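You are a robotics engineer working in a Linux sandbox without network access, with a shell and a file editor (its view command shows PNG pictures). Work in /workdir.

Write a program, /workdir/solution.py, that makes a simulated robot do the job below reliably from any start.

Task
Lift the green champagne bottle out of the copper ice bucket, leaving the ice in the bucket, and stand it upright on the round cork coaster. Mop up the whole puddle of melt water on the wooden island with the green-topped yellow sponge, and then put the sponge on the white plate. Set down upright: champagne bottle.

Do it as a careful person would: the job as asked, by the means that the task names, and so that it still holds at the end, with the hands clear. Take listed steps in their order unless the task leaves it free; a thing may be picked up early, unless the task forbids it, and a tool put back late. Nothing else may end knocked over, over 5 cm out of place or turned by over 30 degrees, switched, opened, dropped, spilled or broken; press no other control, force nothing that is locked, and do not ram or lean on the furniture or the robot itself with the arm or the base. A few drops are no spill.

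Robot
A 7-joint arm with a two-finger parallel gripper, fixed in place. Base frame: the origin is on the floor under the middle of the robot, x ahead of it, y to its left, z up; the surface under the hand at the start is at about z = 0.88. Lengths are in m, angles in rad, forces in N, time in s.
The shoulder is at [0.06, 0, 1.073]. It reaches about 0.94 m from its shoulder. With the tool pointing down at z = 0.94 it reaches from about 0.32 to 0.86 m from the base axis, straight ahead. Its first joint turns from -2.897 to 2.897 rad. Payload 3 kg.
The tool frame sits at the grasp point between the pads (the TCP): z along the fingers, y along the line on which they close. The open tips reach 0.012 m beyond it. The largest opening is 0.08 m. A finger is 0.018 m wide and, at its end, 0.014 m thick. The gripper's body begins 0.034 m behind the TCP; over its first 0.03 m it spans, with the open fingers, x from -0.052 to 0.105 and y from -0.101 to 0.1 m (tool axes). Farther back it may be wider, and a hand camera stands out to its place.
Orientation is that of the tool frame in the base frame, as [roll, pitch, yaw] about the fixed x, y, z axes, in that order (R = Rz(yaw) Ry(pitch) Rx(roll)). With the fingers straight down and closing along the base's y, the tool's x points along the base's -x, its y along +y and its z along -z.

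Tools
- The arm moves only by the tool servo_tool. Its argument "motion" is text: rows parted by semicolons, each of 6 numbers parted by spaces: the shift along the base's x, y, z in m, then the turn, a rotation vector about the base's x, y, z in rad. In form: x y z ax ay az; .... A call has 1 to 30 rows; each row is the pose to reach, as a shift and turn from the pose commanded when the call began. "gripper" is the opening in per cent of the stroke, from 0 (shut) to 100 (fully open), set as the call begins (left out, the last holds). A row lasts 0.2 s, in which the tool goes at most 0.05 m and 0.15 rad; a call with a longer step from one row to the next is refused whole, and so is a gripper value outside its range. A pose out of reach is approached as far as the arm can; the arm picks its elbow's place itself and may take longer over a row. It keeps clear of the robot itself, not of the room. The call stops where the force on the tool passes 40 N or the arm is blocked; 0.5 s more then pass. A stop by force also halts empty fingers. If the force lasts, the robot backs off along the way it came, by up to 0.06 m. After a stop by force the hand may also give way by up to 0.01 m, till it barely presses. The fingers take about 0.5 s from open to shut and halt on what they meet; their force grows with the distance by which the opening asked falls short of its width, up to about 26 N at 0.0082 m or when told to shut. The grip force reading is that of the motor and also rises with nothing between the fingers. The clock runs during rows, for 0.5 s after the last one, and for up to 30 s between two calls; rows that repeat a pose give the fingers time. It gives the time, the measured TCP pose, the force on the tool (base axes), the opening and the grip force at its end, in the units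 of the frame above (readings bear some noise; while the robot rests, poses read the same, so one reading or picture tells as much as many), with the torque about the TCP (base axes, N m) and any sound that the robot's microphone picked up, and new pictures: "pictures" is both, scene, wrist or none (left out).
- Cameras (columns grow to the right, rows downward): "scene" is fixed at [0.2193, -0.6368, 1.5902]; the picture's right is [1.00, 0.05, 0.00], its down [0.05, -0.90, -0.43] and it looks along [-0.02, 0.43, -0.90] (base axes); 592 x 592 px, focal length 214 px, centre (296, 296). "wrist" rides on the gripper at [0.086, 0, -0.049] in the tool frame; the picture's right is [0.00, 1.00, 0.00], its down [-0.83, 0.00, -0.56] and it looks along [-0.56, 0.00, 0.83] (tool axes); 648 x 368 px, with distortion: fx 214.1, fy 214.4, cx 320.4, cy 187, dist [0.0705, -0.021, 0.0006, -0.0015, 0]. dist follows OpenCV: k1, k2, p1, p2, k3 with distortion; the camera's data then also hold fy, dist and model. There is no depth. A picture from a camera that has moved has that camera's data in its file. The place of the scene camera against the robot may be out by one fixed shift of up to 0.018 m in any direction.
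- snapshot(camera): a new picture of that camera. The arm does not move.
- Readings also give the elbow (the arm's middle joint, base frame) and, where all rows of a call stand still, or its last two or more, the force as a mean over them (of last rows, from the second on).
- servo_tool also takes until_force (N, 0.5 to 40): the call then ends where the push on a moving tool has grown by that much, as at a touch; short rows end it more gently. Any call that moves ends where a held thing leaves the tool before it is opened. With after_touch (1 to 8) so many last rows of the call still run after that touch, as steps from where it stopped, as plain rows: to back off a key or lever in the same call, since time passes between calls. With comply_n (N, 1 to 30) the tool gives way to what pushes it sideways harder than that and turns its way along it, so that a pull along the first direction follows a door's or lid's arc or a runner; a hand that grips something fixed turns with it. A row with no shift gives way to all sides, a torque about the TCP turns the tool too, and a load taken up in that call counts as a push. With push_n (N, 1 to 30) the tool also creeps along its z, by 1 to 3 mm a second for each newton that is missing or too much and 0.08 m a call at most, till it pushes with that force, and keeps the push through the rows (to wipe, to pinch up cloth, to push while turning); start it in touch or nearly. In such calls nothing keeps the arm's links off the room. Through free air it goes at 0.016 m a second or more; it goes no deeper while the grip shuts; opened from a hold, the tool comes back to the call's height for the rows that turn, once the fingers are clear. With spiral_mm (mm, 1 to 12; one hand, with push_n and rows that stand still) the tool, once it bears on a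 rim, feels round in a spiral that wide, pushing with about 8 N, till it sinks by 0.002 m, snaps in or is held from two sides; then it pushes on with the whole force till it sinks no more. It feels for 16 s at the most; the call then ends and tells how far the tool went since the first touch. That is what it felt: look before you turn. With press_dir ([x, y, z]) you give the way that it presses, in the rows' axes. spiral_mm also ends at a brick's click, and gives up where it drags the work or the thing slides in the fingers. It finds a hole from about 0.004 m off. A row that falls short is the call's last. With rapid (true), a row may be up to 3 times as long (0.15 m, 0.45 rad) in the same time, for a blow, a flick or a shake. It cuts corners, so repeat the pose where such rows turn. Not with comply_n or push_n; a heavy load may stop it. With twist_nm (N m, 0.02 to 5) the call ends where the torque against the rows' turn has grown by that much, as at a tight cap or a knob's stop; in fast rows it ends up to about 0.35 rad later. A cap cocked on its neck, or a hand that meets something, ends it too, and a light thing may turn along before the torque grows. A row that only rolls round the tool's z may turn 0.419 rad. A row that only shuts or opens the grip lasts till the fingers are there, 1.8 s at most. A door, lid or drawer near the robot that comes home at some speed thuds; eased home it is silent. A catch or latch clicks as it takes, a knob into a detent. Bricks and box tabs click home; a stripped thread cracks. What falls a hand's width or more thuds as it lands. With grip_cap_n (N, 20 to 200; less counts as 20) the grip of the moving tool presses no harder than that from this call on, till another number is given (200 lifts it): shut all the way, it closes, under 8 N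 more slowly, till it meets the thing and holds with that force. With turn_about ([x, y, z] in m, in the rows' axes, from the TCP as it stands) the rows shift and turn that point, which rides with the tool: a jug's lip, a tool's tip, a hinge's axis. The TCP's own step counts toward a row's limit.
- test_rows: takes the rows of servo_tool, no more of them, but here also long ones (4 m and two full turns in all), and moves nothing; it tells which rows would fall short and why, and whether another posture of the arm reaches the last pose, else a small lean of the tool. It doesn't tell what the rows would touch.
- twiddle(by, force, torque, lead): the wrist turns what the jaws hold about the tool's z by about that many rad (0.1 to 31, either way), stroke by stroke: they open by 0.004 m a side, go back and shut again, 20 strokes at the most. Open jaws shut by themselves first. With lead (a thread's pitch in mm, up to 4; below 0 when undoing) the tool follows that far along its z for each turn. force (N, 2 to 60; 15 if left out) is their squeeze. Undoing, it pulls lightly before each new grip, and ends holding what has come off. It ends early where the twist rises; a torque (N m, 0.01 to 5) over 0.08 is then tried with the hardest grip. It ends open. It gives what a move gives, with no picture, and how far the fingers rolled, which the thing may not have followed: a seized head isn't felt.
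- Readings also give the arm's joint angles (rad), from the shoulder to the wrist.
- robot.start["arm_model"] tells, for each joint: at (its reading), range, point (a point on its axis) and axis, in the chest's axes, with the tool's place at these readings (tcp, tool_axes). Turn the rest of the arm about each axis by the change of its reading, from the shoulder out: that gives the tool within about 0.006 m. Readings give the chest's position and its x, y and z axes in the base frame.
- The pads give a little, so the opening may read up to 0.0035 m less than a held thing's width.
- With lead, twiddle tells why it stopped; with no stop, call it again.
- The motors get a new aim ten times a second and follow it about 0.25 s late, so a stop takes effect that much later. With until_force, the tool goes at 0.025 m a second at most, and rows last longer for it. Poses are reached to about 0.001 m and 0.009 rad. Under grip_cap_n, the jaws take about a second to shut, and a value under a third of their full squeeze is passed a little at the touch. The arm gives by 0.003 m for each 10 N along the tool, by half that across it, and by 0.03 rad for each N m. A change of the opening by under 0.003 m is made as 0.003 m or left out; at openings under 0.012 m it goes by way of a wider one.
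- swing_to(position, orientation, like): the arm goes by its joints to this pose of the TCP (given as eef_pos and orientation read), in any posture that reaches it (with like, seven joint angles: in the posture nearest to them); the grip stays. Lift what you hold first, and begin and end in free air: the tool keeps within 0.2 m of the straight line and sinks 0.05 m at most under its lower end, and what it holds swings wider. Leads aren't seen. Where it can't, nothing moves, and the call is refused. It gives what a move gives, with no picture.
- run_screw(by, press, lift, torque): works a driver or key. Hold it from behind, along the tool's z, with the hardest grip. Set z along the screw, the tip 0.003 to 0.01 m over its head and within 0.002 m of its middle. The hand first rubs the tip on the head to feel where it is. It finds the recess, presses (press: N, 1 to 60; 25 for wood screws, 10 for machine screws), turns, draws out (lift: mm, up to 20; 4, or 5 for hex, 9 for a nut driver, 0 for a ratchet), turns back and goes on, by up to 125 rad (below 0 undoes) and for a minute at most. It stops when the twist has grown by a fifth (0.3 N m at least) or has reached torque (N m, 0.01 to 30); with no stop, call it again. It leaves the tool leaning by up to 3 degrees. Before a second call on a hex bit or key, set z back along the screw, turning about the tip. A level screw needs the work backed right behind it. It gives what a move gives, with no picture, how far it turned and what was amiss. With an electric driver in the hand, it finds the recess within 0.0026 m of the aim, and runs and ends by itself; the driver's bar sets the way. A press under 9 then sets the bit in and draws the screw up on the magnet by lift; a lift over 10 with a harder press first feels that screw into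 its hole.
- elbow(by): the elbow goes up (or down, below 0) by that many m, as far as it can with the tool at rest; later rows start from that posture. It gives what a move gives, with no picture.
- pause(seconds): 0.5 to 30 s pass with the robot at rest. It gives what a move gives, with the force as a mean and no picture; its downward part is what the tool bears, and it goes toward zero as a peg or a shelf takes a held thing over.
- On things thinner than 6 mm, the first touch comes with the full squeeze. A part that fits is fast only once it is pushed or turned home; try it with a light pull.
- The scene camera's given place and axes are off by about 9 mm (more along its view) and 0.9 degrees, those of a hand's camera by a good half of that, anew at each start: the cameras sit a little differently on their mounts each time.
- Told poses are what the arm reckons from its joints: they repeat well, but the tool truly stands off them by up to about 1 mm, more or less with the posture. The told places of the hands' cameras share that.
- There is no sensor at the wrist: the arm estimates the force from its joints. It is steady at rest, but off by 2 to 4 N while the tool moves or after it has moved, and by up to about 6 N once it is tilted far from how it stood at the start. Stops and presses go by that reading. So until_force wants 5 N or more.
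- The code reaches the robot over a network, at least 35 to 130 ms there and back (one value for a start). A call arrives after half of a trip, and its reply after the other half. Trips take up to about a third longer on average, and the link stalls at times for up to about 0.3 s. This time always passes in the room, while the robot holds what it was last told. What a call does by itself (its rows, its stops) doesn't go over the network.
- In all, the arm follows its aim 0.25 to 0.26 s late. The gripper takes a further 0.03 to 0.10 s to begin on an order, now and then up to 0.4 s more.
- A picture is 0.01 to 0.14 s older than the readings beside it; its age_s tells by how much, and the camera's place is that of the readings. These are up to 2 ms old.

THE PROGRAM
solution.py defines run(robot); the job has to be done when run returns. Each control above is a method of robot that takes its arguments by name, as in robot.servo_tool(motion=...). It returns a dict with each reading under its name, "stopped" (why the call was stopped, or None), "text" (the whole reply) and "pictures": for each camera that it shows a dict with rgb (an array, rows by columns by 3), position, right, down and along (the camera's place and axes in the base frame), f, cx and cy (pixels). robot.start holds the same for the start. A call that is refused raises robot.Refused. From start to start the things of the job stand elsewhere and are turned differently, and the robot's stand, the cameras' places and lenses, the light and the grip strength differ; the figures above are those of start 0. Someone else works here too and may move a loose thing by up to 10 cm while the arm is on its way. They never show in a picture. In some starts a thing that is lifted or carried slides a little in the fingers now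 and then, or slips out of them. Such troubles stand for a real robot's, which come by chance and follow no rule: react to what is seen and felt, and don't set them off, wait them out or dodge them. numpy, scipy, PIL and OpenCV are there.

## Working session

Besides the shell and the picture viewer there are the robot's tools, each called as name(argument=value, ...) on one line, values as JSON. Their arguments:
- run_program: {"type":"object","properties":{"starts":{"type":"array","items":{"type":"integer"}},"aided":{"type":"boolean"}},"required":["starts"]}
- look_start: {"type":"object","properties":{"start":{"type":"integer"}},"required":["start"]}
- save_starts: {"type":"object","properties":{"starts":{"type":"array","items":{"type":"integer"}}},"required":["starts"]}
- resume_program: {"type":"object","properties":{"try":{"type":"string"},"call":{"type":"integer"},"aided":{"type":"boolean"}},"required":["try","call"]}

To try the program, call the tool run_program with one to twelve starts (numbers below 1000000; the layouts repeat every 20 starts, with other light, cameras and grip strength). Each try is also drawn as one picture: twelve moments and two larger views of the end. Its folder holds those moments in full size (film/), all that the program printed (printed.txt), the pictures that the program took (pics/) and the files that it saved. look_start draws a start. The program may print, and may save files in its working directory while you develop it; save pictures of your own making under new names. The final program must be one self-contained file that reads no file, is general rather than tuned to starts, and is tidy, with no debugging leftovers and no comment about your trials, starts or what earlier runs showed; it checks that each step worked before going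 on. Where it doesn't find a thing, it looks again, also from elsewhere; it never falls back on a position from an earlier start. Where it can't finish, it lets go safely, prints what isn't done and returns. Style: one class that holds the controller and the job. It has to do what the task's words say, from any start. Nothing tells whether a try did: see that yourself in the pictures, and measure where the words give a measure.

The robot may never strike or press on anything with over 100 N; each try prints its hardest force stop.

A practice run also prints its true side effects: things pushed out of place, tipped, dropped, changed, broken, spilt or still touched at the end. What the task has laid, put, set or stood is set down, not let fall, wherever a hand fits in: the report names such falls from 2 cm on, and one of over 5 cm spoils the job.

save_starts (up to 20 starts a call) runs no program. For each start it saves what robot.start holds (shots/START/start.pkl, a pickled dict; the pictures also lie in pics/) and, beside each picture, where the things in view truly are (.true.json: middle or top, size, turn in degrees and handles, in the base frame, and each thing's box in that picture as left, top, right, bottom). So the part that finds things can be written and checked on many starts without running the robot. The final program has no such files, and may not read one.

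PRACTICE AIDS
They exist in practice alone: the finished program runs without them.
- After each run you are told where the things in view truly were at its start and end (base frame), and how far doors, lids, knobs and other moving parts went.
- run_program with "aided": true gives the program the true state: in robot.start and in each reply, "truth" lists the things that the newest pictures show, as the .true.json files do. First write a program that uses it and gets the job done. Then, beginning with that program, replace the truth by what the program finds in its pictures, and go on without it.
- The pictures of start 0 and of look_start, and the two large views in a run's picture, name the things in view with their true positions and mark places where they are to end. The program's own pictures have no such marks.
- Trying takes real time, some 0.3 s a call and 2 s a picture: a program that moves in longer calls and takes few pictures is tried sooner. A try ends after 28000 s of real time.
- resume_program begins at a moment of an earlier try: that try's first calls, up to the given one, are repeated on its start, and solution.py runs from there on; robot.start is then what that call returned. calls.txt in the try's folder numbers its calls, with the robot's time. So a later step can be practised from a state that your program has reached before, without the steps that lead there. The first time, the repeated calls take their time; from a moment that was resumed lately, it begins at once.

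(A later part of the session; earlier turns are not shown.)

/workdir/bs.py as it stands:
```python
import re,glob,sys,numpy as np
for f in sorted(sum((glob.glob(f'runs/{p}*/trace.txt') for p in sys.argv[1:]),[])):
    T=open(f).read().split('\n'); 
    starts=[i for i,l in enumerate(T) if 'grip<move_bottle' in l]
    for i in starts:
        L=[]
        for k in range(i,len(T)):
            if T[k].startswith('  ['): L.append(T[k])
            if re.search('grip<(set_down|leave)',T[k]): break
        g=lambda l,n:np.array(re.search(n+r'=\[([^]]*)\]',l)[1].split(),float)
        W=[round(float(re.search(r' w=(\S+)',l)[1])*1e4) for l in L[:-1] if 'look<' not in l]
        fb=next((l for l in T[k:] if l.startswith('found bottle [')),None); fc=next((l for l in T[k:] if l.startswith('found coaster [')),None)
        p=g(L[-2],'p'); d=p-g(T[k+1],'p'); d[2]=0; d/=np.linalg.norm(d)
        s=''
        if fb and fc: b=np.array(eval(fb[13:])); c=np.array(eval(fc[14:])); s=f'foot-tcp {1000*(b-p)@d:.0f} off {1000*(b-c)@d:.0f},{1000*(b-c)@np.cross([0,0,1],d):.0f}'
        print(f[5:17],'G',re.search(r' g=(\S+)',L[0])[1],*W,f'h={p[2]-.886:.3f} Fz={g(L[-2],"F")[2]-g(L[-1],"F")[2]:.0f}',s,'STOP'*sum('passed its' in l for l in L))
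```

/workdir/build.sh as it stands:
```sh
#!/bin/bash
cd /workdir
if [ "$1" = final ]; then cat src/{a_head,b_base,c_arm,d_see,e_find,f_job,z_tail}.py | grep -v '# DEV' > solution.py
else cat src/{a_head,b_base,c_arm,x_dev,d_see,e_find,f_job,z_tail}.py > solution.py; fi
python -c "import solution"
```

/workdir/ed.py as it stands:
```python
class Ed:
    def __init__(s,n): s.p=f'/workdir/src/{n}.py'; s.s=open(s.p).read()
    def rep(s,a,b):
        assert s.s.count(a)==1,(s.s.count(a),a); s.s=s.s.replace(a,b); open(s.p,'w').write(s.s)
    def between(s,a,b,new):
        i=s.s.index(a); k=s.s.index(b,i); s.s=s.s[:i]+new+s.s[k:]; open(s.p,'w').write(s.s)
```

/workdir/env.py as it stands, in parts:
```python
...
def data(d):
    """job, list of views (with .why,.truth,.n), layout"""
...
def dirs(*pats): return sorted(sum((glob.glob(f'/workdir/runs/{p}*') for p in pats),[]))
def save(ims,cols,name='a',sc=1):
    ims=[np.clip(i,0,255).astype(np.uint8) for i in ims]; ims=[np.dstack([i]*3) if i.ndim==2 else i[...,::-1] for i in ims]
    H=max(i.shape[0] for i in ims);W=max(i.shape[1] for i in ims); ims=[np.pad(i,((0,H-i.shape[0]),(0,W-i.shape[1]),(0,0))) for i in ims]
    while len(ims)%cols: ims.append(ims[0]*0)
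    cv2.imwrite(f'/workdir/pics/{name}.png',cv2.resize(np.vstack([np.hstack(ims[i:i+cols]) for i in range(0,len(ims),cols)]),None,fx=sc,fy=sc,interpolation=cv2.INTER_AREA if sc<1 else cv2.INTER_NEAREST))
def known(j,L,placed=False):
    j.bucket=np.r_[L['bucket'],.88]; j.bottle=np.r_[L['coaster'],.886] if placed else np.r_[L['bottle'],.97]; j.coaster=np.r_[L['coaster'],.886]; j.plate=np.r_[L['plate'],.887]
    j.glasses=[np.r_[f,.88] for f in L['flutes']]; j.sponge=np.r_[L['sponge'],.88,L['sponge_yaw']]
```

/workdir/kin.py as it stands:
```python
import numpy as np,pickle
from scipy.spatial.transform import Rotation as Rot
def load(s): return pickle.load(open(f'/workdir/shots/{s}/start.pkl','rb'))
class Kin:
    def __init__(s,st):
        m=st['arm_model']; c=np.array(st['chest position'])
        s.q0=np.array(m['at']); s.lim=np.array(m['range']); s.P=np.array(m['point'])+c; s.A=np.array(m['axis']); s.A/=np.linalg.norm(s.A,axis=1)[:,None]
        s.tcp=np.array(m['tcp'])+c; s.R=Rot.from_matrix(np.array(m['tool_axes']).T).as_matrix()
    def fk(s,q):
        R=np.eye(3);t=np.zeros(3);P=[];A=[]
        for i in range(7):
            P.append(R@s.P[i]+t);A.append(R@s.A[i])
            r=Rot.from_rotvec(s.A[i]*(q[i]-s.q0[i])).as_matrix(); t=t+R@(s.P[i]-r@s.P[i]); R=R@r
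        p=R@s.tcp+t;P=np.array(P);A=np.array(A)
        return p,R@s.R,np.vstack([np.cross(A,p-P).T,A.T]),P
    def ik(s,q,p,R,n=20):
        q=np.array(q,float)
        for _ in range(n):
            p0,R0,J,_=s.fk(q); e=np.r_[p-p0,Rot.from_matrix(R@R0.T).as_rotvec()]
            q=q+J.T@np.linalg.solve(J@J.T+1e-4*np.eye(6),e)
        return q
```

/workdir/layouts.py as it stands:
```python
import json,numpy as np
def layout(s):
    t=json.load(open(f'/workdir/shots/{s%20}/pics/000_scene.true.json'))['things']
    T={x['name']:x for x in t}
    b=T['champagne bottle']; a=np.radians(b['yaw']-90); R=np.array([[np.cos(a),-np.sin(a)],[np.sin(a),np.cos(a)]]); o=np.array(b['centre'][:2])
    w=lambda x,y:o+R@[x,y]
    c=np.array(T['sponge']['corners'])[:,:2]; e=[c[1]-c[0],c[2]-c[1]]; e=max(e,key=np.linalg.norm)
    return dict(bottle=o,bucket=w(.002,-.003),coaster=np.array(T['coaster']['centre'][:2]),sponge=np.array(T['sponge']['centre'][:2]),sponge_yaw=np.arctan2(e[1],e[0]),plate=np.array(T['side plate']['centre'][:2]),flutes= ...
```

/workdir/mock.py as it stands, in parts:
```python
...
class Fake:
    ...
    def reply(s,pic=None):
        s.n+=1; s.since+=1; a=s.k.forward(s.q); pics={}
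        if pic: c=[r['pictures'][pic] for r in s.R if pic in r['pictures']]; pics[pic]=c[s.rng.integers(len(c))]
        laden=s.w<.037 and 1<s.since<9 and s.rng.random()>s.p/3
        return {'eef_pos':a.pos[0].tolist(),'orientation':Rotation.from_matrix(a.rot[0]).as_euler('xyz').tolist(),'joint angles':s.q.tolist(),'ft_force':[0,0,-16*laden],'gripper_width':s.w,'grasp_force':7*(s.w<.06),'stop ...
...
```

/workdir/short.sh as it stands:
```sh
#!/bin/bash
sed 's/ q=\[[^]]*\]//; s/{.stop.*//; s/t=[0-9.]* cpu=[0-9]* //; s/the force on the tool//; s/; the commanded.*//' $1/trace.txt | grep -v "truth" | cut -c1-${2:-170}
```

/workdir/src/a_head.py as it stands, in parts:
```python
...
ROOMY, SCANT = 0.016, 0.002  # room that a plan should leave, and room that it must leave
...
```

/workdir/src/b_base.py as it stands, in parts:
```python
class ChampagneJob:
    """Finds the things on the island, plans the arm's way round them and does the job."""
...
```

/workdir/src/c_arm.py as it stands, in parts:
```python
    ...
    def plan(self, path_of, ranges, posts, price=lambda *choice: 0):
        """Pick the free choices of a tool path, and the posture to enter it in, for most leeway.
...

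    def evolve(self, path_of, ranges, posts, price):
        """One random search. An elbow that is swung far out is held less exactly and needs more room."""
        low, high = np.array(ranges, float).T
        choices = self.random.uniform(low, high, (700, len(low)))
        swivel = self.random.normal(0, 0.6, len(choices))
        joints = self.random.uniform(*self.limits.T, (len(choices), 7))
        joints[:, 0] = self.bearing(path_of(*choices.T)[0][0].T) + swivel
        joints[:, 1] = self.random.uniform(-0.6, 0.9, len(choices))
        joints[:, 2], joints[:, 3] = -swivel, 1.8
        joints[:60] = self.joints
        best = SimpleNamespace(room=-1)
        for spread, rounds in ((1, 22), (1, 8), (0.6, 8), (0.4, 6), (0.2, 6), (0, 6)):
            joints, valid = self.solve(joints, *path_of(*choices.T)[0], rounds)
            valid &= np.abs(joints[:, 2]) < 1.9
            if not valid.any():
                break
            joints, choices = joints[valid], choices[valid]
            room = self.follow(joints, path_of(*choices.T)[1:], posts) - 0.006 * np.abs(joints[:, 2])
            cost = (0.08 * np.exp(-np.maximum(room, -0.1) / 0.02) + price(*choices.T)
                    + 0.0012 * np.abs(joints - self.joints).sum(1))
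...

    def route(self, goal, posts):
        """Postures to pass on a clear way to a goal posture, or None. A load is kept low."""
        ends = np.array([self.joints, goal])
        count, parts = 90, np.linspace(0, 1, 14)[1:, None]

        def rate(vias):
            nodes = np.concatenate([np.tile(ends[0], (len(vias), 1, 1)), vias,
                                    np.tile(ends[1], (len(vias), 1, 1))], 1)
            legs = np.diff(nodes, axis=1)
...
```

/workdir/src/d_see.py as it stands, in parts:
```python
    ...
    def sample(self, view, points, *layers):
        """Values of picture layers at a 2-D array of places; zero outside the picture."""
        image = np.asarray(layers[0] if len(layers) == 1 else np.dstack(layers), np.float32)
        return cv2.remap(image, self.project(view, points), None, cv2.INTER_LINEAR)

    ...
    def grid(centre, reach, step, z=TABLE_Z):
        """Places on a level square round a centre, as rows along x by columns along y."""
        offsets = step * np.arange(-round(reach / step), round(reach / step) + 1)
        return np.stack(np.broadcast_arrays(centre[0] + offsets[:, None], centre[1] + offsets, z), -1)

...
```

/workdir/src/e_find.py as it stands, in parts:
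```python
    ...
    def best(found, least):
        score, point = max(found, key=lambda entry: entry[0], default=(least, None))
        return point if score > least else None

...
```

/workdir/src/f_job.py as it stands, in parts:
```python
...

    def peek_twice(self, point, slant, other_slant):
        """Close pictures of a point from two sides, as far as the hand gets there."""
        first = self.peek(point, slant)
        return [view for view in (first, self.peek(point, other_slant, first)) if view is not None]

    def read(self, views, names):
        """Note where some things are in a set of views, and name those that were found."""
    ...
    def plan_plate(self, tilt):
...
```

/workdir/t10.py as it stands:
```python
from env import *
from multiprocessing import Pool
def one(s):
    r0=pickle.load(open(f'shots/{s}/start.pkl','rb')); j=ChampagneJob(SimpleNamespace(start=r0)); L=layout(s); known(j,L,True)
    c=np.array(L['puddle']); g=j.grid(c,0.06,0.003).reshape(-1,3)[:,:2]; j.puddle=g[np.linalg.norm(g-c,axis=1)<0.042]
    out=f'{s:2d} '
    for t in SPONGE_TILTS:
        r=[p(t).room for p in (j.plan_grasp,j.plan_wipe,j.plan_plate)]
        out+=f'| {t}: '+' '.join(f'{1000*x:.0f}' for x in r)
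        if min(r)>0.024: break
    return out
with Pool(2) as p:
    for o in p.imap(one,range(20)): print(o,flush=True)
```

```bash
cd /workdir; cat summ.py; python summ.py 033; python bs.py 033; ./short.sh runs/033_start419 150 | grep -vE "swing|look_from|scores|mount|   sponge|genexpr" | sed -n '8,200p'
```

```text
import sys,re,glob
for d in sorted(sum((glob.glob(f'runs/{a}*') for a in sys.argv[1:]),[])):
    T=open(d+'/trace.txt').read(); t=T.split('\n'); ws=[];rooms=[];ev=[]
    for l in t:
        m=re.match(r'\s+\[(\d+)\] t=\S+ cpu=\S+ (\S+) .*F=\[(\S+) (\S+) (\S+)\] w=(\S+) g=(\S+) .*room=(\S*) ?(.*)',l)
        if not m: continue
        n,who,_,_,fz,w,g,room,rest=m.groups(); b=any(k in who for k in('move_bottle','set_down','carry','follow_c')) and 'swing' not in who
        if b and float(w)<.06:
            if not ws: ws.append('G%s'%g)
            x='%d'%(float(w)*1e4)
            if x!=ws[-1]: ws.append(x)
        elif room and int(n)>12: rooms.append((float(room),int(n)))
        if rest.strip() and 'changed by as much' not in rest and not ('grip<take' in who and 'left the' in rest): ev.append(f'[{n}]{who.split("<")[0]}:{rest.strip()[:60]}')
        if 'heard' in rest: ev.append(f'[{n}]'+rest[rest.index('heard'):][:30])
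    print(d[10+4:],' '.join(ws),'| room',min(rooms),'enter',min(float(l.split()[1]) for l in t if l.startswith('enter')),'| surveys',T.count('found bucket'),'drops',re.findall(r'drops (\d+)',T),'share',' '.join(re.findall(r'share (\S{3,4})',T)),*ev,'|',open(d+'/printed.txt').read().strip()[-60:].replace('\n',' / '))
400 G29.1 357 342 341 | room (0.008, 99) enter 0.008 | surveys 2 drops ['1082', '0'] share 1.0 1.0 1.0 1.0 1.0 1.0 1.0 | All done.
413 G27.4 358 342 | room (0.012, 78) enter 0.012 | surveys 2 drops ['478', '0'] share 1.0 1.0 1.0 1.0 1.0 1.0 1.0 | All done.
419 G35.9 337 | room (0.002, 126) enter -0.001 | surveys 3 drops ['791', '0'] share 1.0 1.0 1.0 1.0 1.0 1.0 1.0 1.0 1.0 1.0 | All done.
033_start400 G 29.1 357 342 342 342 342 342 342 341 341 341 h=0.228 Fz=1 foot-tcp -8 off -1,3 
033_start413 G 27.4 358 342 342 342 342 342 342 342 342 342 h=0.228 Fz=0  
033_start419 G 35.9 338 338 338 338 338 338 338 338 338 338 338 h=0.226 Fz=-1 foot-tcp -9 off 5,0 
enter 0.07 [-0.    -0.002  0.002  0.102] [-0.09  0.11 -0.38  1.17  0.73  1.88  1.66]
found island [[0.25, -0.7400000095367432], [1.0399999618530273, -0.7400000095367432], [1.0399999618530273, 0.4399999976158142], [0.25, 0.4399999976158
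found bucket [0.371, -0.394, 0.88]
found bottle [0.371, -0.389, 0.97]
found glasses [[0.501, 0.177, 0.88], [0.4, 0.115, 0.88]]
found coaster [0.305, -0.137, 0.886]
found plate [0.936, -0.099, 0.887]
found sponge [0.7, 0.252, 0.88, -0.804]
found puddle (array([ 0.531, -0.071]), 647)
enter 0.031 [-2.763 -0.211] [-0.38  0.42  0.02  1.52 -1.21  2.34 -1.05]
  [17] look<move_bottle p=[0.4496 -0.3578 1.2237] F=[-0.6 -2.1 -0.8] w=0.0799 g=0.0 room=0.085  
  [18] look<move_bottle p=[0.4496 -0.3578 1.2237] F=[-0.6 -2.0 -0.9] w=0.0799 g=0.0 room=0.085  
bottle seen [ 0.37070784 -0.38987088  0.97      ]
  [19] glide<move_bottle p=[0.3528 -0.3965 1.1948] F=[3.2 -1.3 1.5] w=0.0799 g=0.1 room=0.035  
  [20] grip<move_bottle p=[0.3524 -0.3969 1.1947] F=[1.4 -1.6 2.3] w=0.0338 g=35.9 room=0.035  
  [21] glide<move_bottle p=[0.39 -0.3827 1.2216] F=[-0.5 -2.5 -17.8] w=0.0338 g=35.7 room=0.046  
  [22] glide<reach p=[0.3898 -0.3815 1.3866] F=[-0.2 -3.1 -17.3] w=0.0338 g=36.0 room=0.129  
  [23] glide<reach p=[0.3265 -0.1337 1.3875] F=[-1.1 -2.5 -17.1] w=0.0338 g=36.0 room=0.040  
  [24] glide<reach p=[0.3265 -0.1338 1.1706] F=[-0.3 -3.1 -16.1] w=0.0338 g=36.0 room=0.045  
  [25] glide<reach p=[0.326 -0.1338 1.125] F=[-0.2 -2.7 -16.2] w=0.0338 g=36.0 room=0.038  
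  [26] look<follow_coaster p=[0.326 -0.1338 1.1251] F=[-0.2 -2.7 -16.1] w=0.0338 g=35.7 room=0.038  
scene coaster [ 0.31822019 -0.11386415  0.886     ] None [0.47, 0.09, 0.0]
  [27] glide<set_down p=[0.326 -0.1338 1.125] F=[0.0 -2.5 -16.2] w=0.0338 g=36.1 room=0.038  
  [28] glide<set_down p=[0.2943 -0.1393 1.1141] F=[-0.2 -1.9 -16.4] w=0.0338 g=35.6 room=0.032  
  [29] set_down<move_bottle p=[0.2947 -0.1392 1.1126] F=[-0.4 -2.8 -15.7] w=0.0338 g=35.8 room=0.031  
  [30] set_down<move_bottle p=[0.2944 -0.1393 1.1122] F=[-1.4 -3.0 -8.8] w=0.0338 g=35.9 room=0.032  
  [31] set_down<move_bottle p=[0.2936 -0.1395 1.1119] F=[-2.7 -3.5 -2.2] w=0.0338 g=36.3 room=0.032  
  [32] grip<leave_bottle p=[0.2937 -0.1395 1.112] F=[-1.1 -2.9 -0.9] w=0.0799 g=0.1 room=0.032  
  [33] glide<leave_bottle p=[0.329 -0.1331 1.1143] F=[-2.3 -3.5 -2.2] w=0.0799 g=0.1 room=0.040  
  [34] glide<leave_bottle p=[0.344 -0.1305 1.2812] F=[-0.5 -2.4 -1.3] w=0.0799 g=0.0 room=0.067  
enter 0.077 [-0.018 -0.005 -0.02   0.021] [ 0.41  0.19 -0.14  0.93  0.03  2.28  0.  ]
enter 0.097 [ 0.002 -0.006  0.002 -0.013] [ 0.16  0.05 -0.45  1.07  0.03  2.12  0.03]
enter 0.079 [-0.011  0.005 -0.015  0.006] [-0.68  0.17 -0.08  0.93 -0.03  2.23 -0.18]
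enter 0.096 [-0.002 -0.003  0.004  0.101] [-0.91  0.03 -0.3   1.28  0.84  2.02  1.49]
enter 0.061 [-0.01  -0.001 -0.01   0.028] [-0.14  0.24 -0.28  0.88  0.16  2.02  1.72]
enter 0.059 [-0.001  0.001 -0.003 -0.001] [-0.19  0.03 -0.27  1.29  0.67  1.76  1.74]
found bucket [0.371, -0.393, 0.88]
found bottle [0.303, -0.139, 0.886]
found glasses [[0.501, 0.177, 0.88], [0.4, 0.115, 0.88]]
found coaster [0.308, -0.138, 0.886]
found plate [0.936, -0.1, 0.887]
found sponge [0.699, 0.252, 0.88, -0.785]
enter 0.088 [-4.     0.303  0.22 ] [-0.11  0.21 -0.22  1.88  0.2   1.32  0.45]
  [51] look<peek p=[0.5941 -0.1438 1.0256] F=[-0.3 -0.6 0.0] w=0.0799 g=0.0 room=0.089  
enter 0.053 [3.614 0.542 0.222] [ 0.17  0.5  -0.14  1.53 -0.16  1.62 -0.41]
  [53] look<peek p=[0.6453 -0.0123 1.0002] F=[0.3 -0.4 -0.3] w=0.0799 g=0.1 room=0.054  
   drops 791 0.063
rooms 0.5 [ 0.047  0.055 -0.004]
rooms 0.6 [0.048 0.062 0.001]
rooms 0.4 [ 0.048  0.05  -0.01 ]
rooms 0.7 [0.049 0.067 0.006]
rooms 0.85 [0.051 0.044 0.011]
rooms 0.25 [ 0.05   0.03  -0.009]
enter 0.051 [-0.564 -0.127 -0.046] [ 1.05  0.63 -0.6   1.71 -0.65  0.94 -1.3 ]
  [57] look<take_sponge p=[0.6994 0.2519 0.9644] F=[3.3 0.3 -1.4] w=0.0799 g=0.1 room=0.055  
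share 1.0 81.0
  [58] glide<take_sponge p=[0.6995 0.2515 0.9033] F=[2.7 1.3 0.0] w=0.0799 g=0.1 room=0.053  
  [59] look<take_sponge p=[0.6995 0.2514 0.9035] F=[2.8 1.3 0.3] w=0.0799 g=0.0 room=0.053  
share 1.0 72.0
  [60] grip<take_sponge p=[0.6995 0.2517 0.9037] F=[2.4 0.1 1.8] w=0.0397 g=6.8 room=0.053 stopped in row 4: the held thing left the tool
  [61] glide<take_sponge p=[0.6993 0.2516 0.9646] F=[1.7 0.1 -2.4] w=0.0397 g=6.7 room=0.056  
  [62] look<holds_sponge p=[0.6993 0.2516 0.9644] F=[1.7 0.2 -2.2] w=0.0397 g=6.4 room=0.056  
share 1.0 72.0
enter 0.044 [-3.206] [ 0.27  0.5  -0.46  1.73  0.09  1.8  -0.19]
  [66] look<holds_sponge p=[0.5321 -0.0709 0.9616] F=[-1.2 -0.7 -0.3] w=0.0397 g=6.4 room=0.076  
share 1.0 72.0
  [84] glide<mop p=[0.5328 -0.071 0.9608] F=[-1.2 -0.7 -0.3] w=0.0397 g=5.8 room=0.074  
  [85] look<holds_sponge p=[0.5328 -0.071 0.9607] F=[-1.1 -0.8 -0.4] w=0.0397 g=7.0 room=0.074  
share 1.0 72.0
enter 0.104 [-3.312  0.303  0.22 ] [ 0.22  0.32 -0.43  1.75  0.12  1.41 -0.07]
  [87] look<peek p=[0.6258 -0.0873 1.0257] F=[-1.1 0.0 -0.8] w=0.0397 g=6.6 room=0.107  
enter 0.067 [1.59  0.185 0.223] [ 0.23 -0.1  -0.58  2.24  0.14  1.05  1.13]
  [89] look<peek p=[0.5325 -0.15 1.0387] F=[1.1 1.4 0.6] w=0.0397 g=6.0 room=0.069  
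   drops 0 0.018
  [90] look<holds_sponge p=[0.5325 -0.15 1.0387] F=[1.3 1.4 0.9] w=0.0397 g=6.1 room=0.069  
share 1.0 72.0
enter -0.001 [0.735 0.1   0.017 0.    0.009] [ 0.11  1.26 -0.89  0.8   1.85  1.18  1.59]
enter 0.048 [2.227] [ 0.28  0.43 -0.68  1.9   0.6   1.73  0.28]
  [94] glide<park_sponge p=[0.5292 -0.0704 0.9032] F=[-0.4 -2.4 3.6] w=0.0397 g=7.1 room=0.058  
  [95] grip<lay_sponge p=[0.5291 -0.0705 0.9025] F=[-0.8 -1.8 0.4] w=0.0797 g=0.0 room=0.057  
  [96] glide<lay_sponge p=[0.5281 -0.0707 0.962] F=[-1.7 -1.2 0.0] w=0.0797 g=0.0 room=0.079  
enter 0.081 [-0.01  -0.01  -0.028 -0.003] [ 0.4   0.19 -0.15  0.95  0.03  2.26  0.01]
enter 0.108 [-0.006 -0.001 -0.003  0.018] [ 0.53 -0.01 -0.77  1.16 -0.    2.09  0.02]
enter 0.084 [-0.019  0.01  -0.014 -0.026] [-0.15  0.17 -0.72  0.99  0.07  2.22 -0.22]
enter 0.092 [-0.002 -0.004 -0.005  0.067] [-0.42  0.   -0.78  1.35  0.83  1.97  1.5 ]
enter 0.066 [-0.005 -0.    -0.015 -0.004] [ 0.25  0.3  -0.86  0.89  0.34  2.03  1.67]
enter 0.067 [ 0.003 -0.002 -0.004  0.045] [ 0.51  0.13 -1.09  1.23  0.8   1.86  1.65]
found bucket [0.371, -0.393, 0.88]
found bottle [0.303, -0.139, 0.886]
found glasses [[0.501, 0.177, 0.88], [0.4, 0.115, 0.88]]
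found coaster [0.309, -0.138, 0.886]
found plate [0.935, -0.1, 0.887]
found sponge [0.528, -0.071, 0.88, -0.852]
rooms 0.5 [ 0.075 -0.001]
rooms 0.6 [0.076 0.001]
rooms 0.4 [ 0.068 -0.001]
rooms 0.7 [ 0.068 -0.001]
rooms 0.85 [0.054 0.004]
rooms 0.25 [ 0.051 -0.01 ]
enter 0.055 [ 0.772  0.005 -0.002] [ 0.34  0.47 -0.75  1.87  0.59  1.78  0.22]
  [111] look<take_sponge p=[0.5282 -0.0706 0.964] F=[-0.3 -1.2 1.0] w=0.0797 g=0.0 room=0.089  
share 1.0 81.0
  [112] glide<take_sponge p=[0.5279 -0.0707 0.9043] F=[-1.1 -0.9 0.3] w=0.0797 g=0.1 room=0.059  
  [113] look<take_sponge p=[0.528 -0.0707 0.9045] F=[-1.0 -0.8 0.4] w=0.0797 g=0.0 room=0.060  
share 1.0 72.0
  [114] grip<take_sponge p=[0.5284 -0.071 0.905] F=[-1.8 -0.3 2.9] w=0.0394 g=6.9 room=0.059  
  [115] glide<take_sponge p=[0.5278 -0.0709 0.9629] F=[-0.9 -0.9 -1.4] w=0.0392 g=6.4 room=0.088  
  [116] look<holds_sponge p=[0.5279 -0.0709 0.9628] F=[-0.9 -0.8 -1.7] w=0.0392 g=6.4 room=0.088  
share 1.0 72.0
enter 0.002 [ 0.753 -0.045  0.016 -0.001 -0.013] [ 0.12  1.31 -0.97  0.68  1.75  1.21  1.74]
  [122] look<put_sponge_away p=[0.936 -0.0871 0.9644] F=[1.7 0.7 0.2] w=0.0392 g=6.7 room=0.006  
share 1.0 72.0
plate seen [ 0.93521566 -0.0990518   0.887     ]
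  [123] glide<put_sponge_away p=[0.9358 -0.0867 0.9149] F=[1.8 0.6 1.7] w=0.0392 g=6.7 room=0.006  
  [124] look<put_sponge_away p=[0.9358 -0.0867 0.915] F=[1.8 0.2 1.8] w=0.0392 g=6.6 room=0.006  
plate seen [ 0.93771781 -0.09980341  0.887     ]
  [125] grip<lay_sponge p=[0.9357 -0.0867 0.9148] F=[1.8 1.0 1.3] w=0.0799 g=0.0 room=0.006  
  [126] glide<lay_sponge p=[0.9365 -0.0871 0.9652] F=[1.2 -0.3 -0.1] w=0.0799 g=0.0 room=0.002  
enter 0.065 [-0.29   0.449  0.22 ] [ 0.28  0.58 -0.43  1.59  0.21  0.58 -3.03]
  [131] look<peek p=[0.8262 -0.0661 1.0168] F=[1.2 0.3 1.1] w=0.0799 g=0.1 room=0.063  
plate seen [ 0.93811875 -0.10004673  0.887     ]
```

View /workdir/runs/033_start413/film.png

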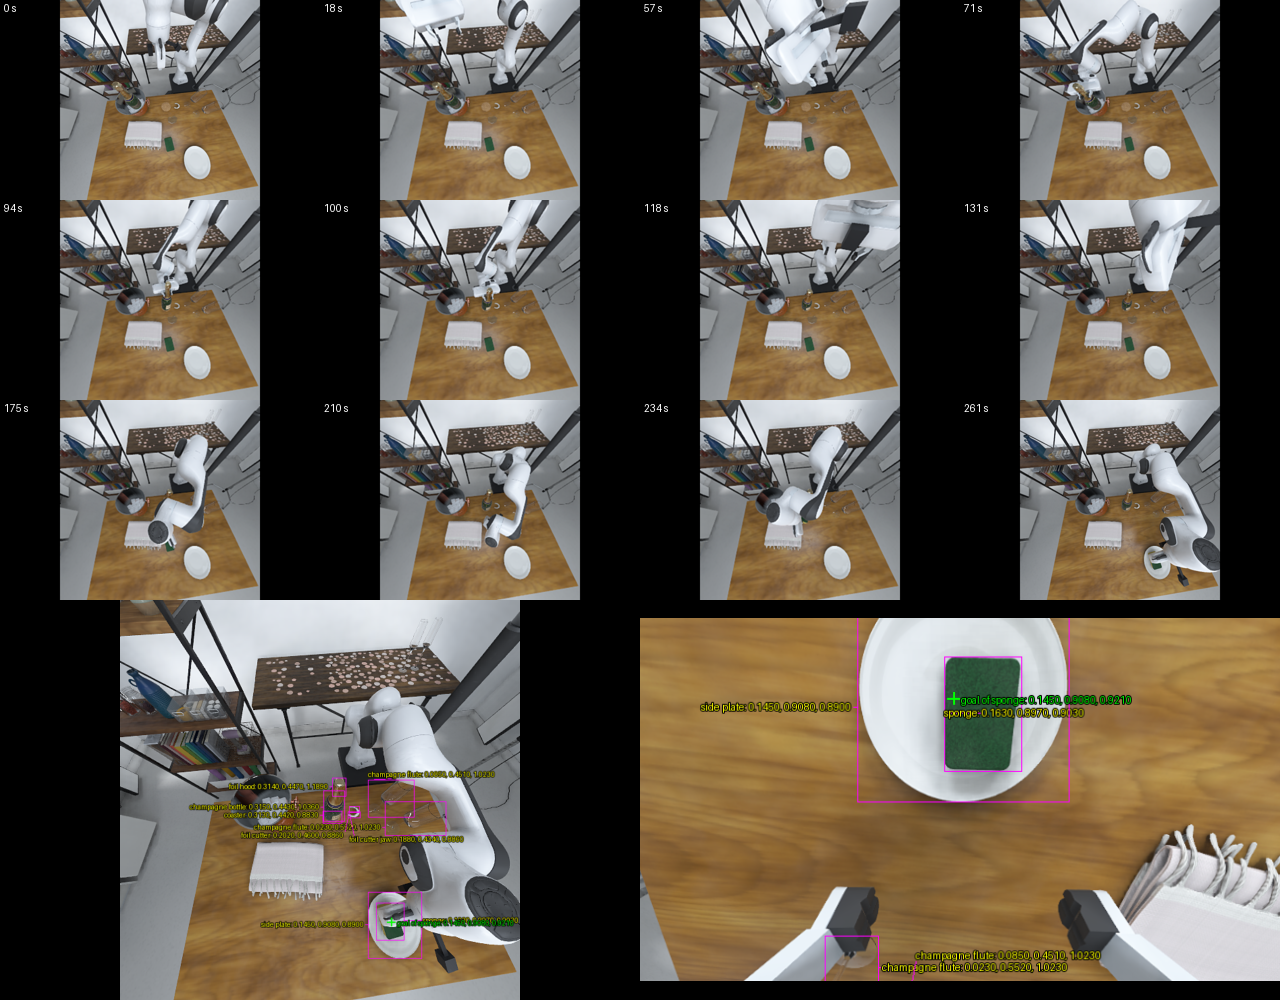

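```bash
cd /workdir && cat > t12.py <<'E'
from env import *
import inspect,textwrap
from multiprocessing import Pool
src=open('src/c_arm.py').read(); a=src.index('    def evolve'); b=src.index('    def route'); E=textwrap.dedent(src[a:b])
OLD="((1, 22), (1, 8), (0.6, 8), (0.4, 6), (0.2, 6), (0, 6))"
VAR={'old':OLD,'long':"((1,22),(1,8),(1,8),(.7,8),(.7,8),(.5,6),(.5,6),(.3,6),(.3,6),(.2,6),(.2,6),(.1,6),(.1,6),(0,6))"}
def one(a):
    s,t,name=a
    g=dict(globals()); exec(E.replace(OLD,VAR[name]),g); ChampagneJob.evolve=g['evolve']; ChampagneJob.plan=lambda self,*a: self.evolve(*a)
    r0=pickle.load(open(f'shots/{s}/start.pkl','rb')); j=ChampagneJob(SimpleNamespace(start=r0)); L=layout(s); known(j,L,True)
    t0=time.time(); P=[j.plan_plate(t) for _ in range(8)]; best=max(P,key=lambda p:p.room)
    return f'{s} {t} {name} {(time.time()-t0)/8:.2f}s '+' '.join(f'{1000*p.room:.0f}' for p in P)+f' {best.choice} {best.joints}'
with Pool(2) as p:
    for o in p.imap(one,[(s,t,n) for s in (19,0,11) for t in (.5,.7) for n in VAR]): print(o,flush=True)
E
OMP_NUM_THREADS=1 OPENBLAS_NUM_THREADS=1 timeout 570 python t12.py
```

```text
19 0.5 old 0.42s -6 -9 8 -12 -12 -11 -2 -12 [ 0.818 -0.029 -0.197 -0.007  0.019] [ 0.131  1.4   -1.267  0.567  1.624  1.234  1.797]
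19 0.5 long 0.76s 9 3 -12 -3 -12 5 -12 -9 [ 1.04   0.03  -0.175 -0.02  -0.002] [ 0.133  1.407 -1.32   0.581  1.792  1.371  1.573]
19 0.7 old 0.44s -5 -12 11 -6 2 7 -2 -12 [ 1.028 -0.136 -0.021 -0.042 -0.002] [ 0.138  1.432 -1.451  0.625  1.954  1.557  1.634]
19 0.7 long 0.70s 5 6 -5 2 13 14 -12 8 [ 0.845 -0.05  -0.153 -0.005  0.017] [ 0.161  1.514 -1.576  0.659  2.154  1.353  1.692]
0 0.5 old 0.42s -6 -7 -4 -6 -7 4 11 8 [-1.498  0.15  -0.103 -0.017  0.009] [-1.222  1.412  1.277  0.625 -1.825  1.205 -2.183]
0 0.5 long 0.44s 0 12 13 12 12 6 12 11 [-1.412  0.151 -0.071 -0.013 -0.013] [-1.231  1.392  1.226  0.667 -1.745  1.125 -2.214]
0 0.7 old 0.23s 10 6 12 9 10 -5 4 10 [-1.853  0.055  0.104 -0.023 -0.009] [-1.226  1.409  1.289  0.72  -1.99   1.277 -1.649]
0 0.7 long 0.72s 12 13 8 11 13 13 13 11 [-1.623  0.048 -0.056 -0.019 -0.009] [-1.236  1.387  1.227  0.731 -1.91   1.21  -1.928]
11 0.5 old 0.42s 3 -1 -2 -3 -1 3 -1 -2 [ 1.068 -0.031 -0.159 -0.015  0.01 ] [ 0.16   1.392 -1.351  0.655  1.758  1.427  1.526]
11 0.5 long 0.48s 3 -1 -1 -1 2 -3 3 -0 [ 0.377  0.195 -0.209 -0.032 -0.008] [-0.014  0.782 -0.103  1.397  0.688  0.318  2.04 ]
11 0.7 old 0.44s 4 -4 3 -2 -3 -3 1 8 [ 1.055 -0.152 -0.127 -0.018  0.017] [ 0.158  1.445 -1.497  0.689  1.985  1.513  1.519]
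11 0.7 long 0.44s 0 -0 0 1 4 4 -1 0 [-1.382  0.169  0.25  -0.001 -0.015] [-0.265  1.535  1.576  0.562 -2.447  1.516 -1.335]
```

```bash
cd /workdir && python - <<'E'
s=open('t12.py').read()
a=s.index('VAR=');b=s.index('def one')
s=s[:a]+'''MID="((1,22),(1,8),(.8,8),(.6,8),(.4,6),(.3,6),(.2,6),(.1,6),(0,6))"
VAR={'s.6':(MID,.6),'s.9':(MID,.9),'s1.2':(MID,1.2),'u':(MID,0)}
'''+s[b:]
s=s.replace("exec(E.replace(OLD,VAR[name]),g)","""EE=E.replace(OLD,VAR[name][0]).replace('normal(0, 0.6,',f'normal(0, {VAR[name][1] or .6},'); EE=EE if VAR[name][1] else EE.replace('    joints[:60] = self.joints','    joints[:60] = self.joints\\n    joints[-200:,1]=1.3; joints[-200:,0]-=swivel[-200:]*.5; joints[-200:,2]*=2; joints[-200:,3]=.8'); exec(EE,g)""").replace("range(8)","range(12)").replace("/8:","/12:").replace("+f' {best.choice} {best.joints}'","")
open('t12.py','w').write(s)
E
OMP_NUM_THREADS=1 OPENBLAS_NUM_THREADS=1 timeout 570 python t12.py
```

```text
19 0.5 s.6 0.51s -2 10 -2 3 -11 -8 3 -12 -12 13 -12 -12
19 0.5 s.9 0.49s -2 11 2 12 -12 -12 -1 -12 -8 12 -3 -11
19 0.5 s1.2 0.48s 0 13 -9 11 -2 -12 0 -12 -12 12 -6 -12
19 0.5 u 0.41s -2 13 -12 11 -8 -12 7 -12 -12 -1 -12 -3
19 0.7 s.6 0.32s -2 -3 6 -1 2 -8 2 6 -7 14 12 -11
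19 0.7 s.9 0.48s -1 8 -7 6 9 5 10 -12 13 13 11 -5
19 0.7 s1.2 0.32s -5 13 3 11 5 -10 11 2 9 12 -12 -2
19 0.7 u 0.49s -6 -8 -2 11 13 11 9 -9 -5 -10 13 -0
0 0.5 s.6 0.31s -5 -6 10 6 0 10 13 -7 -1 4 12 9
0 0.5 s.9 0.31s 9 6 -6 10 10 11 12 2 12 10 2 -6
0 0.5 s1.2 0.48s 6 12 -1 10 11 12 12 3 9 10 0 -0
0 0.5 u 0.31s 12 11 10 6 11 12 11 -6 -5 11 11 -3
0 0.7 s.6 0.42s 11 8 13 11 -6 10 13 12 12 -7 2 12
0 0.7 s.9 0.36s 12 11 8 12 11 10 11 11 11 10 11 10
0 0.7 s1.2 0.43s 11 13 5 13 8 12 -2 12 11 11 11 12
0 0.7 u 0.47s 10 12 12 11 10 11 11 12 11 12 -6 -5
11 0.5 s.6 0.54s -1 5 2 2 4 -0 2 4 3 3 8 2
11 0.5 s.9 0.51s -2 8 3 2 0 3 -1 3 0 1 -1 -0
11 0.5 s1.2 0.55s -1 -0 -2 2 -2 -2 -1 1 1 0 2 -1
11 0.5 u 0.50s -3 9 1 2 -2 -2 -2 5 5 1 8 -1
11 0.7 s.6 0.33s 1 -1 -2 2 10 7 0 1 2 1 7 -1
11 0.7 s.9 0.59s -0 -1 -2 -1 11 1 3 -2 2 0 -2 -0
11 0.7 s1.2 0.33s 5 2 -4 10 2 5 -3 7 3 -2 -1 -0
11 0.7 u 0.59s 8 11 6 -3 9 1 -1 4 5 1 0 2
```

```bash
cd /workdir && python - <<'E'
from ed import Ed
e=Ed('c_arm')
e.rep('''        plans = [self.evolve(path_of, ranges, posts, price)]
        while len(plans) < 3 and plans[-1].room < ROOMY:
            plans.append(self.evolve(path_of, ranges, posts, price))
        return max(plans, key=lambda plan: plan.room)
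''','''        best = SimpleNamespace(room=-1)
        for enough in [ROOMY] * 3 + [ROOMY / 2] * 12:
            best = max(best, self.evolve(path_of, ranges, posts, price), key=lambda plan: plan.room)
            if best.room > enough:
                break
        return best
''')
e.rep("normal(0, 0.6, len(choices))","normal(0, 0.85, len(choices))")
e.rep("((1, 22), (1, 8), (0.6, 8), (0.4, 6), (0.2, 6), (0, 6))","((1, 22), (1, 8), (0.8, 8), (0.6, 8), (0.4, 6), (0.25, 6), (0.12, 6), (0, 6))")
E
./build.sh; cat mock.py; OMP_NUM_THREADS=1 OPENBLAS_NUM_THREADS=1 timeout 570 python t10.py
```

```text
from env import *
import traceback,io,contextlib,collections
from multiprocessing import Pool
cv2.setNumThreads(1)
D=dirs('023')
class Fake:
    class Refused(Exception): pass
    def __init__(s,d,rng,p):
        s.R=[pickle.load(open(f,'rb')) for f in sorted(glob.glob(d+'/r*.pkl'))[:30]]; s.start=s.R[0]; s.rng=rng; s.p=p
        s.k=ChampagneJob(s); s.q=s.k.joints.copy(); s.w=.08; s.n=0; s.since=0
    def reply(s,pic=None):
        s.n+=1; s.since+=1; a=s.k.forward(s.q); pics={}
        if pic: c=[r['pictures'][pic] for r in s.R if pic in r['pictures']]; pics[pic]=c[s.rng.integers(len(c))]
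        laden=s.w<.037 and 1<s.since<9 and s.rng.random()>s.p/3
        return {'eef_pos':a.pos[0].tolist(),'orientation':Rotation.from_matrix(a.rot[0]).as_euler('xyz').tolist(),'joint angles':s.q.tolist(),'ft_force':[0,0,-16*laden],'gripper_width':s.w,'grasp_force':7*(s.w<.06),'stopped':'x' if s.rng.random()<s.p/10 else None,'pictures':pics}
    def servo_tool(s,motion,gripper=None,pictures=None,**k):
        rows=np.array([[float(x) for x in r.split()] for r in motion.split(';')]); assert len(rows)<=30 and np.isfinite(rows).all()
        st=np.diff(np.vstack([np.zeros(6),rows]),axis=0); assert np.linalg.norm(st[:,:3],axis=1).max()<=.05 and np.linalg.norm(st[:,3:],axis=1).max()<=.15,st
        a=s.k.forward(s.q)
        for r in rows: s.q=s.k.solve([s.q],a.pos+r[:3],Rotation.from_rotvec(r[3:]).as_matrix()@a.rot)[0][0]
        if gripper is not None: s.w=max(gripper*.0008,.035); s.since=0
        return s.reply(pictures)
    def swing_to(s,position,orientation,like):
        if s.rng.random()<s.p/10: raise s.Refused('no')
        s.q=np.array(like); return s.reply()
def f(seed):
    rng=np.random.default_rng(seed); d=D[seed%len(D)]; L=layout(int(d.split('start')[-1])); p=rng.choice([.1,.25,.5]); rb=Fake(d,rng,p); j=ChampagneJob(rb); real=seed%8==7
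    if not real:
        t=SimpleNamespace(); known(t,L)
        def mk(n):
            def g(views,near=None):
                assert len(views)
                if rng.random()<p*(2 if n==lost else .5): return None
                if n=='bottle' and rng.random()<.6 and rb.n>30: return t.coaster
                return getattr(t,n)
            return g
        t.puddle=L['puddle']+rng.uniform(-.035,.035,(500,2)); lost=rng.choice(LOOSE_THINGS+('puddle',))
        for n in LOOSE_THINGS+('puddle',): setattr(j,'find_'+n,mk(n))
        j.calibrate=lambda v:None
        j.sponge_share=lambda v,tilt,below=0:float(rng.random()>p/2)+0*tilt
        j.find_drops=lambda v:[None,[],[1],[1]][rng.integers(4)]
        j.cork_discs=lambda v,near=None:[(rng.random(),t.coaster+np.r_[rng.normal(0,.05,2),0]) for _ in range(3)]
    o=io.StringIO(); t0=time.time()
    try:
        with contextlib.redirect_stdout(o): j.run()
        return f'{seed} {real} {p} n{rb.n} {time.time()-t0:.0f}s held={j.tilt} w={rb.w} '+o.getvalue().splitlines()[-1][:70]
    except Exception: return f'{seed} '+' '.join(f.name+':'+str(f.lineno) for f in traceback.extract_tb(sys.exc_info()[2])[-3:])+' '+repr(sys.exc_info()[1])[:120]
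for r in Pool(2).imap_unordered(f,range(int(sys.argv[1]),int(sys.argv[2]))): print(r,flush=True)
 0 | 0.5: 12 65 13| 0.6: 30 72 13| 0.4: 1 62 11| 0.7: 41 69 11| 0.85: 50 46 12| 0.25: 4 38 10
 1 | 0.5: 31 83 30
 2 | 0.5: 14 40 12| 0.6: 9 40 11| 0.4: 23 39 13| 0.7: 32 30 12| 0.85: 33 15 11| 0.25: 36 24 12
 3 | 0.5: 26 48 22| 0.6: 40 50 21| 0.4: 14 41 21| 0.7: 48 51 26
 4 | 0.5: 8 46 36| 0.6: -13 48 38| 0.4: 32 42 36
 5 | 0.5: 36 42 25
 6 | 0.5: 19 19 42| 0.6: 24 23 41| 0.4: 12 16 42| 0.7: 22 24 40| 0.85: 22 26 43| 0.25: -0 8 41
 7 | 0.5: 38 56 18| 0.6: 39 61 19| 0.4: 38 49 15| 0.7: 41 62 17| 0.85: 43 55 17| 0.25: 30 32 16
 8 | 0.5: 23 35 25| 0.6: 31 38 29
 9 | 0.5: 46 13 14| 0.6: 48 15 15| 0.4: 45 11 6| 0.7: 49 13 17| 0.85: 26 11 17| 0.25: 37 3 7
10 | 0.5: 60 48 19| 0.6: 57 51 19| 0.4: 62 47 19| 0.7: 52 38 18| 0.85: 43 20 19| 0.25: 60 29 18
11 | 0.5: 13 10 9| 0.6: 16 13 10| 0.4: 19 7 8| 0.7: 20 14 10| 0.85: 40 22 9| 0.25: 19 -3 8
12 | 0.5: 17 30 27| 0.6: 15 31 28| 0.4: 8 26 25| 0.7: 15 22 27| 0.85: -11 8 27| 0.25: -6 12 20
13 | 0.5: 20 10 16| 0.6: 20 11 15| 0.4: 22 8 14| 0.7: 22 10 17| 0.85: 23 5 17| 0.25: 21 -2 15
14 | 0.5: 58 19 16| 0.6: 61 19 16| 0.4: 56 18 14| 0.7: 64 25 18| 0.85: 54 6 19| 0.25: 47 16 9
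15 | 0.5: 26 59 32
16 | 0.5: 66 59 18| 0.6: 68 63 20| 0.4: 64 52 20| 0.7: 57 59 23| 0.85: 29 38 24
17 | 0.5: 47 45 18| 0.6: 53 44 20| 0.4: 39 43 20| 0.7: 57 41 22| 0.85: 57 29 31
18 | 0.5: 30 37 19| 0.6: 29 40 24| 0.4: 29 29 20| 0.7: 30 35 23| 0.85: 30 24 23| 0.25: 30 12 22
19 | 0.5: 48 59 10| 0.6: 48 64 12| 0.4: 50 52 9| 0.7: 50 67 13| 0.85: 54 48 14| 0.25: 51 37 1
```

```bash
cd /workdir && cat > t13.py <<'E'
from env import *
ims=[]
for d in dirs(*sys.argv[1:]):
    j,V,L=data(d); P=j.grid(L['puddle'],.08,.0008)
    U=[v for v in V if 'peek_twice' in v.why and v.reply['eef_pos'][2]<1.25]
    A=[v for v in U if not v.held][:2]; B=[v for v in U if v.held][-2:]
    for k in range(4):
        v=(A+[None]*2)[k] if k<2 else (B+[None]*2)[k-2]
        im=np.zeros((201,201,3),np.uint8) if v is None else j.sample(v,P,v.rgb).astype(np.uint8)
        cv2.putText(im,d.split('start')[-1]+(' before' if k<2 else ' after'),(3,14),0,.45,(255,255,255),1); ims.append(im)
save(ims,8)
E
python t13.py 033 027_start30 027_start315 027_start316 027_start317 027_start318
```

```text
(no output)
```

View /workdir/pics/a.png

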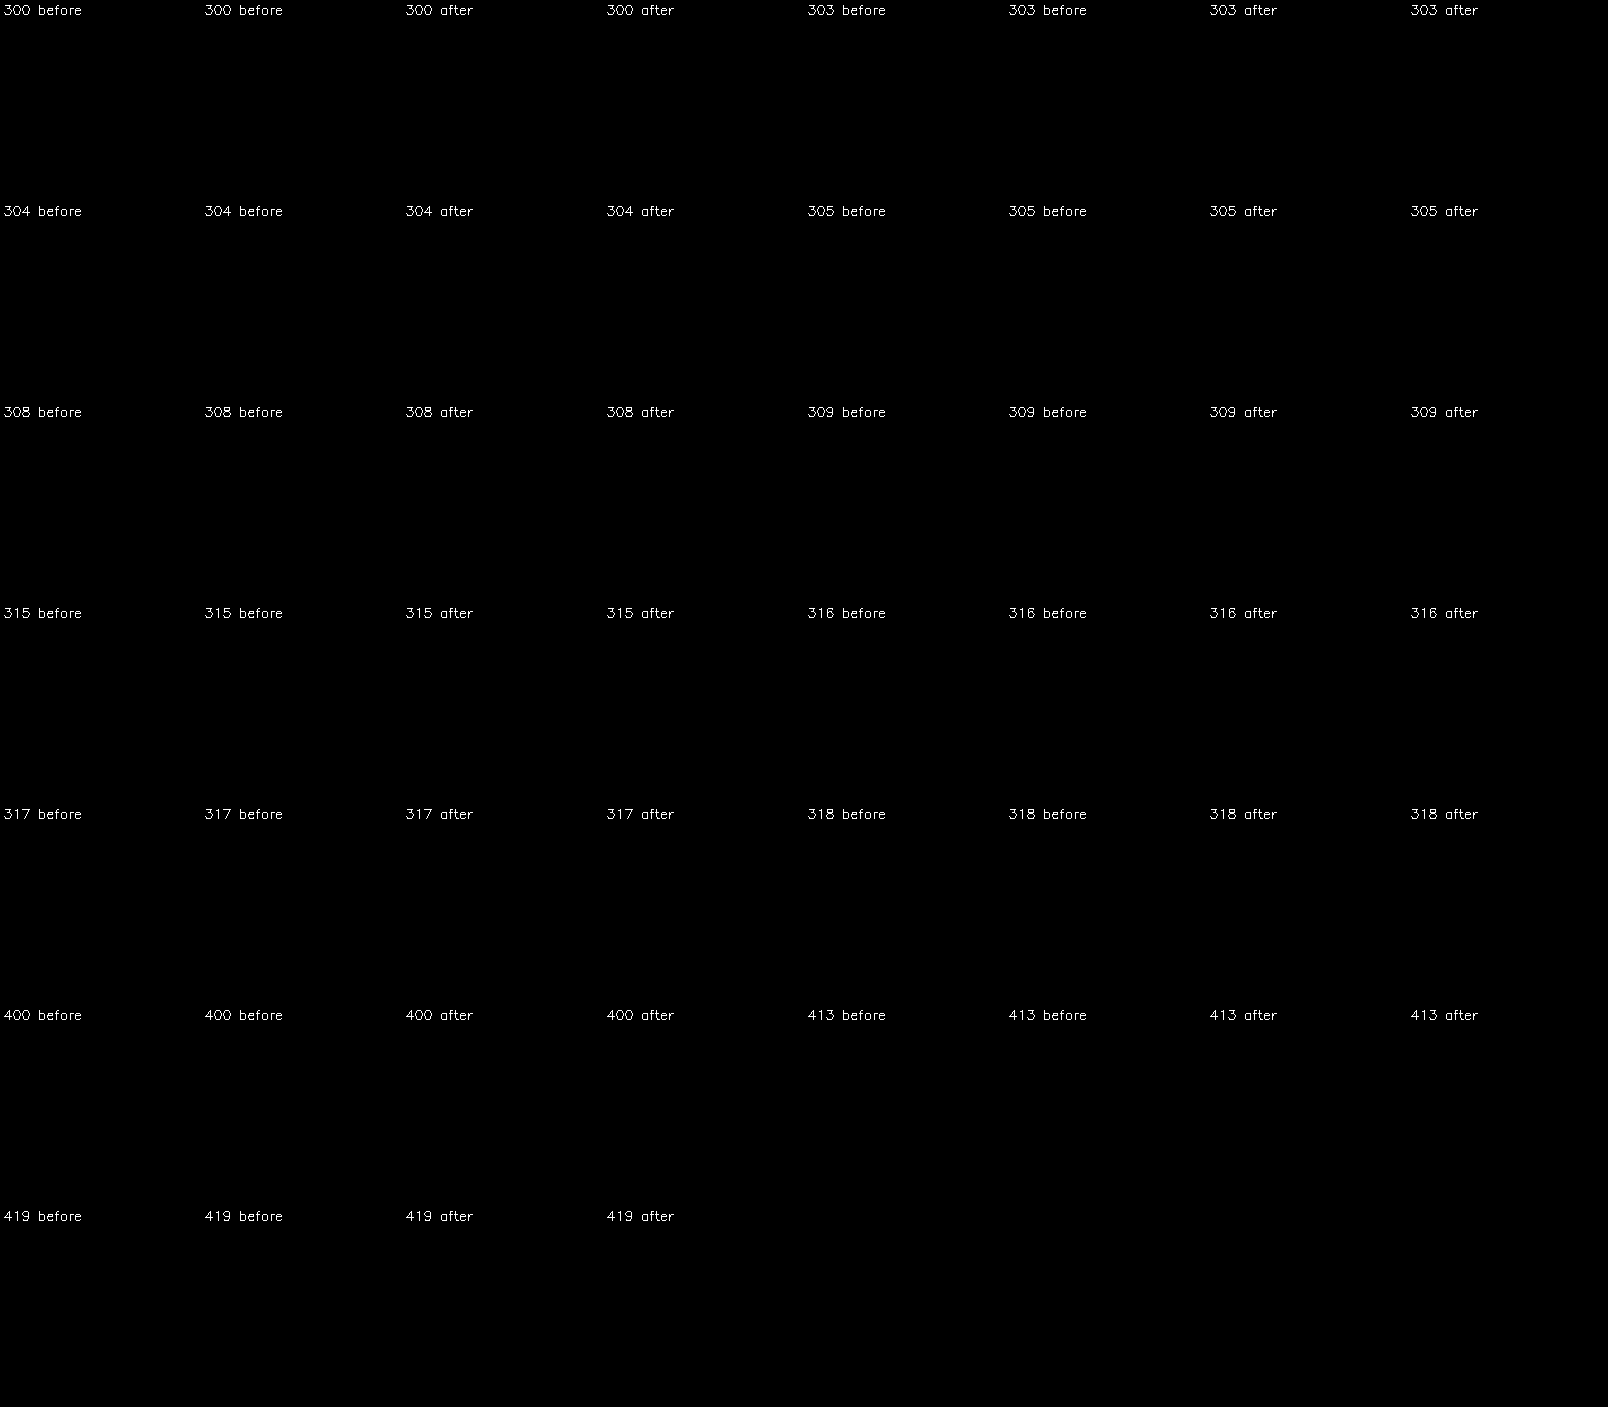

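```bash
cd /workdir && sed -i "s/'peek_twice' in v.why/'peek' in v.why/" t13.py && python t13.py 033 027_start30 027_start315 027_start316 027_start317
```

```text
(no output)
```

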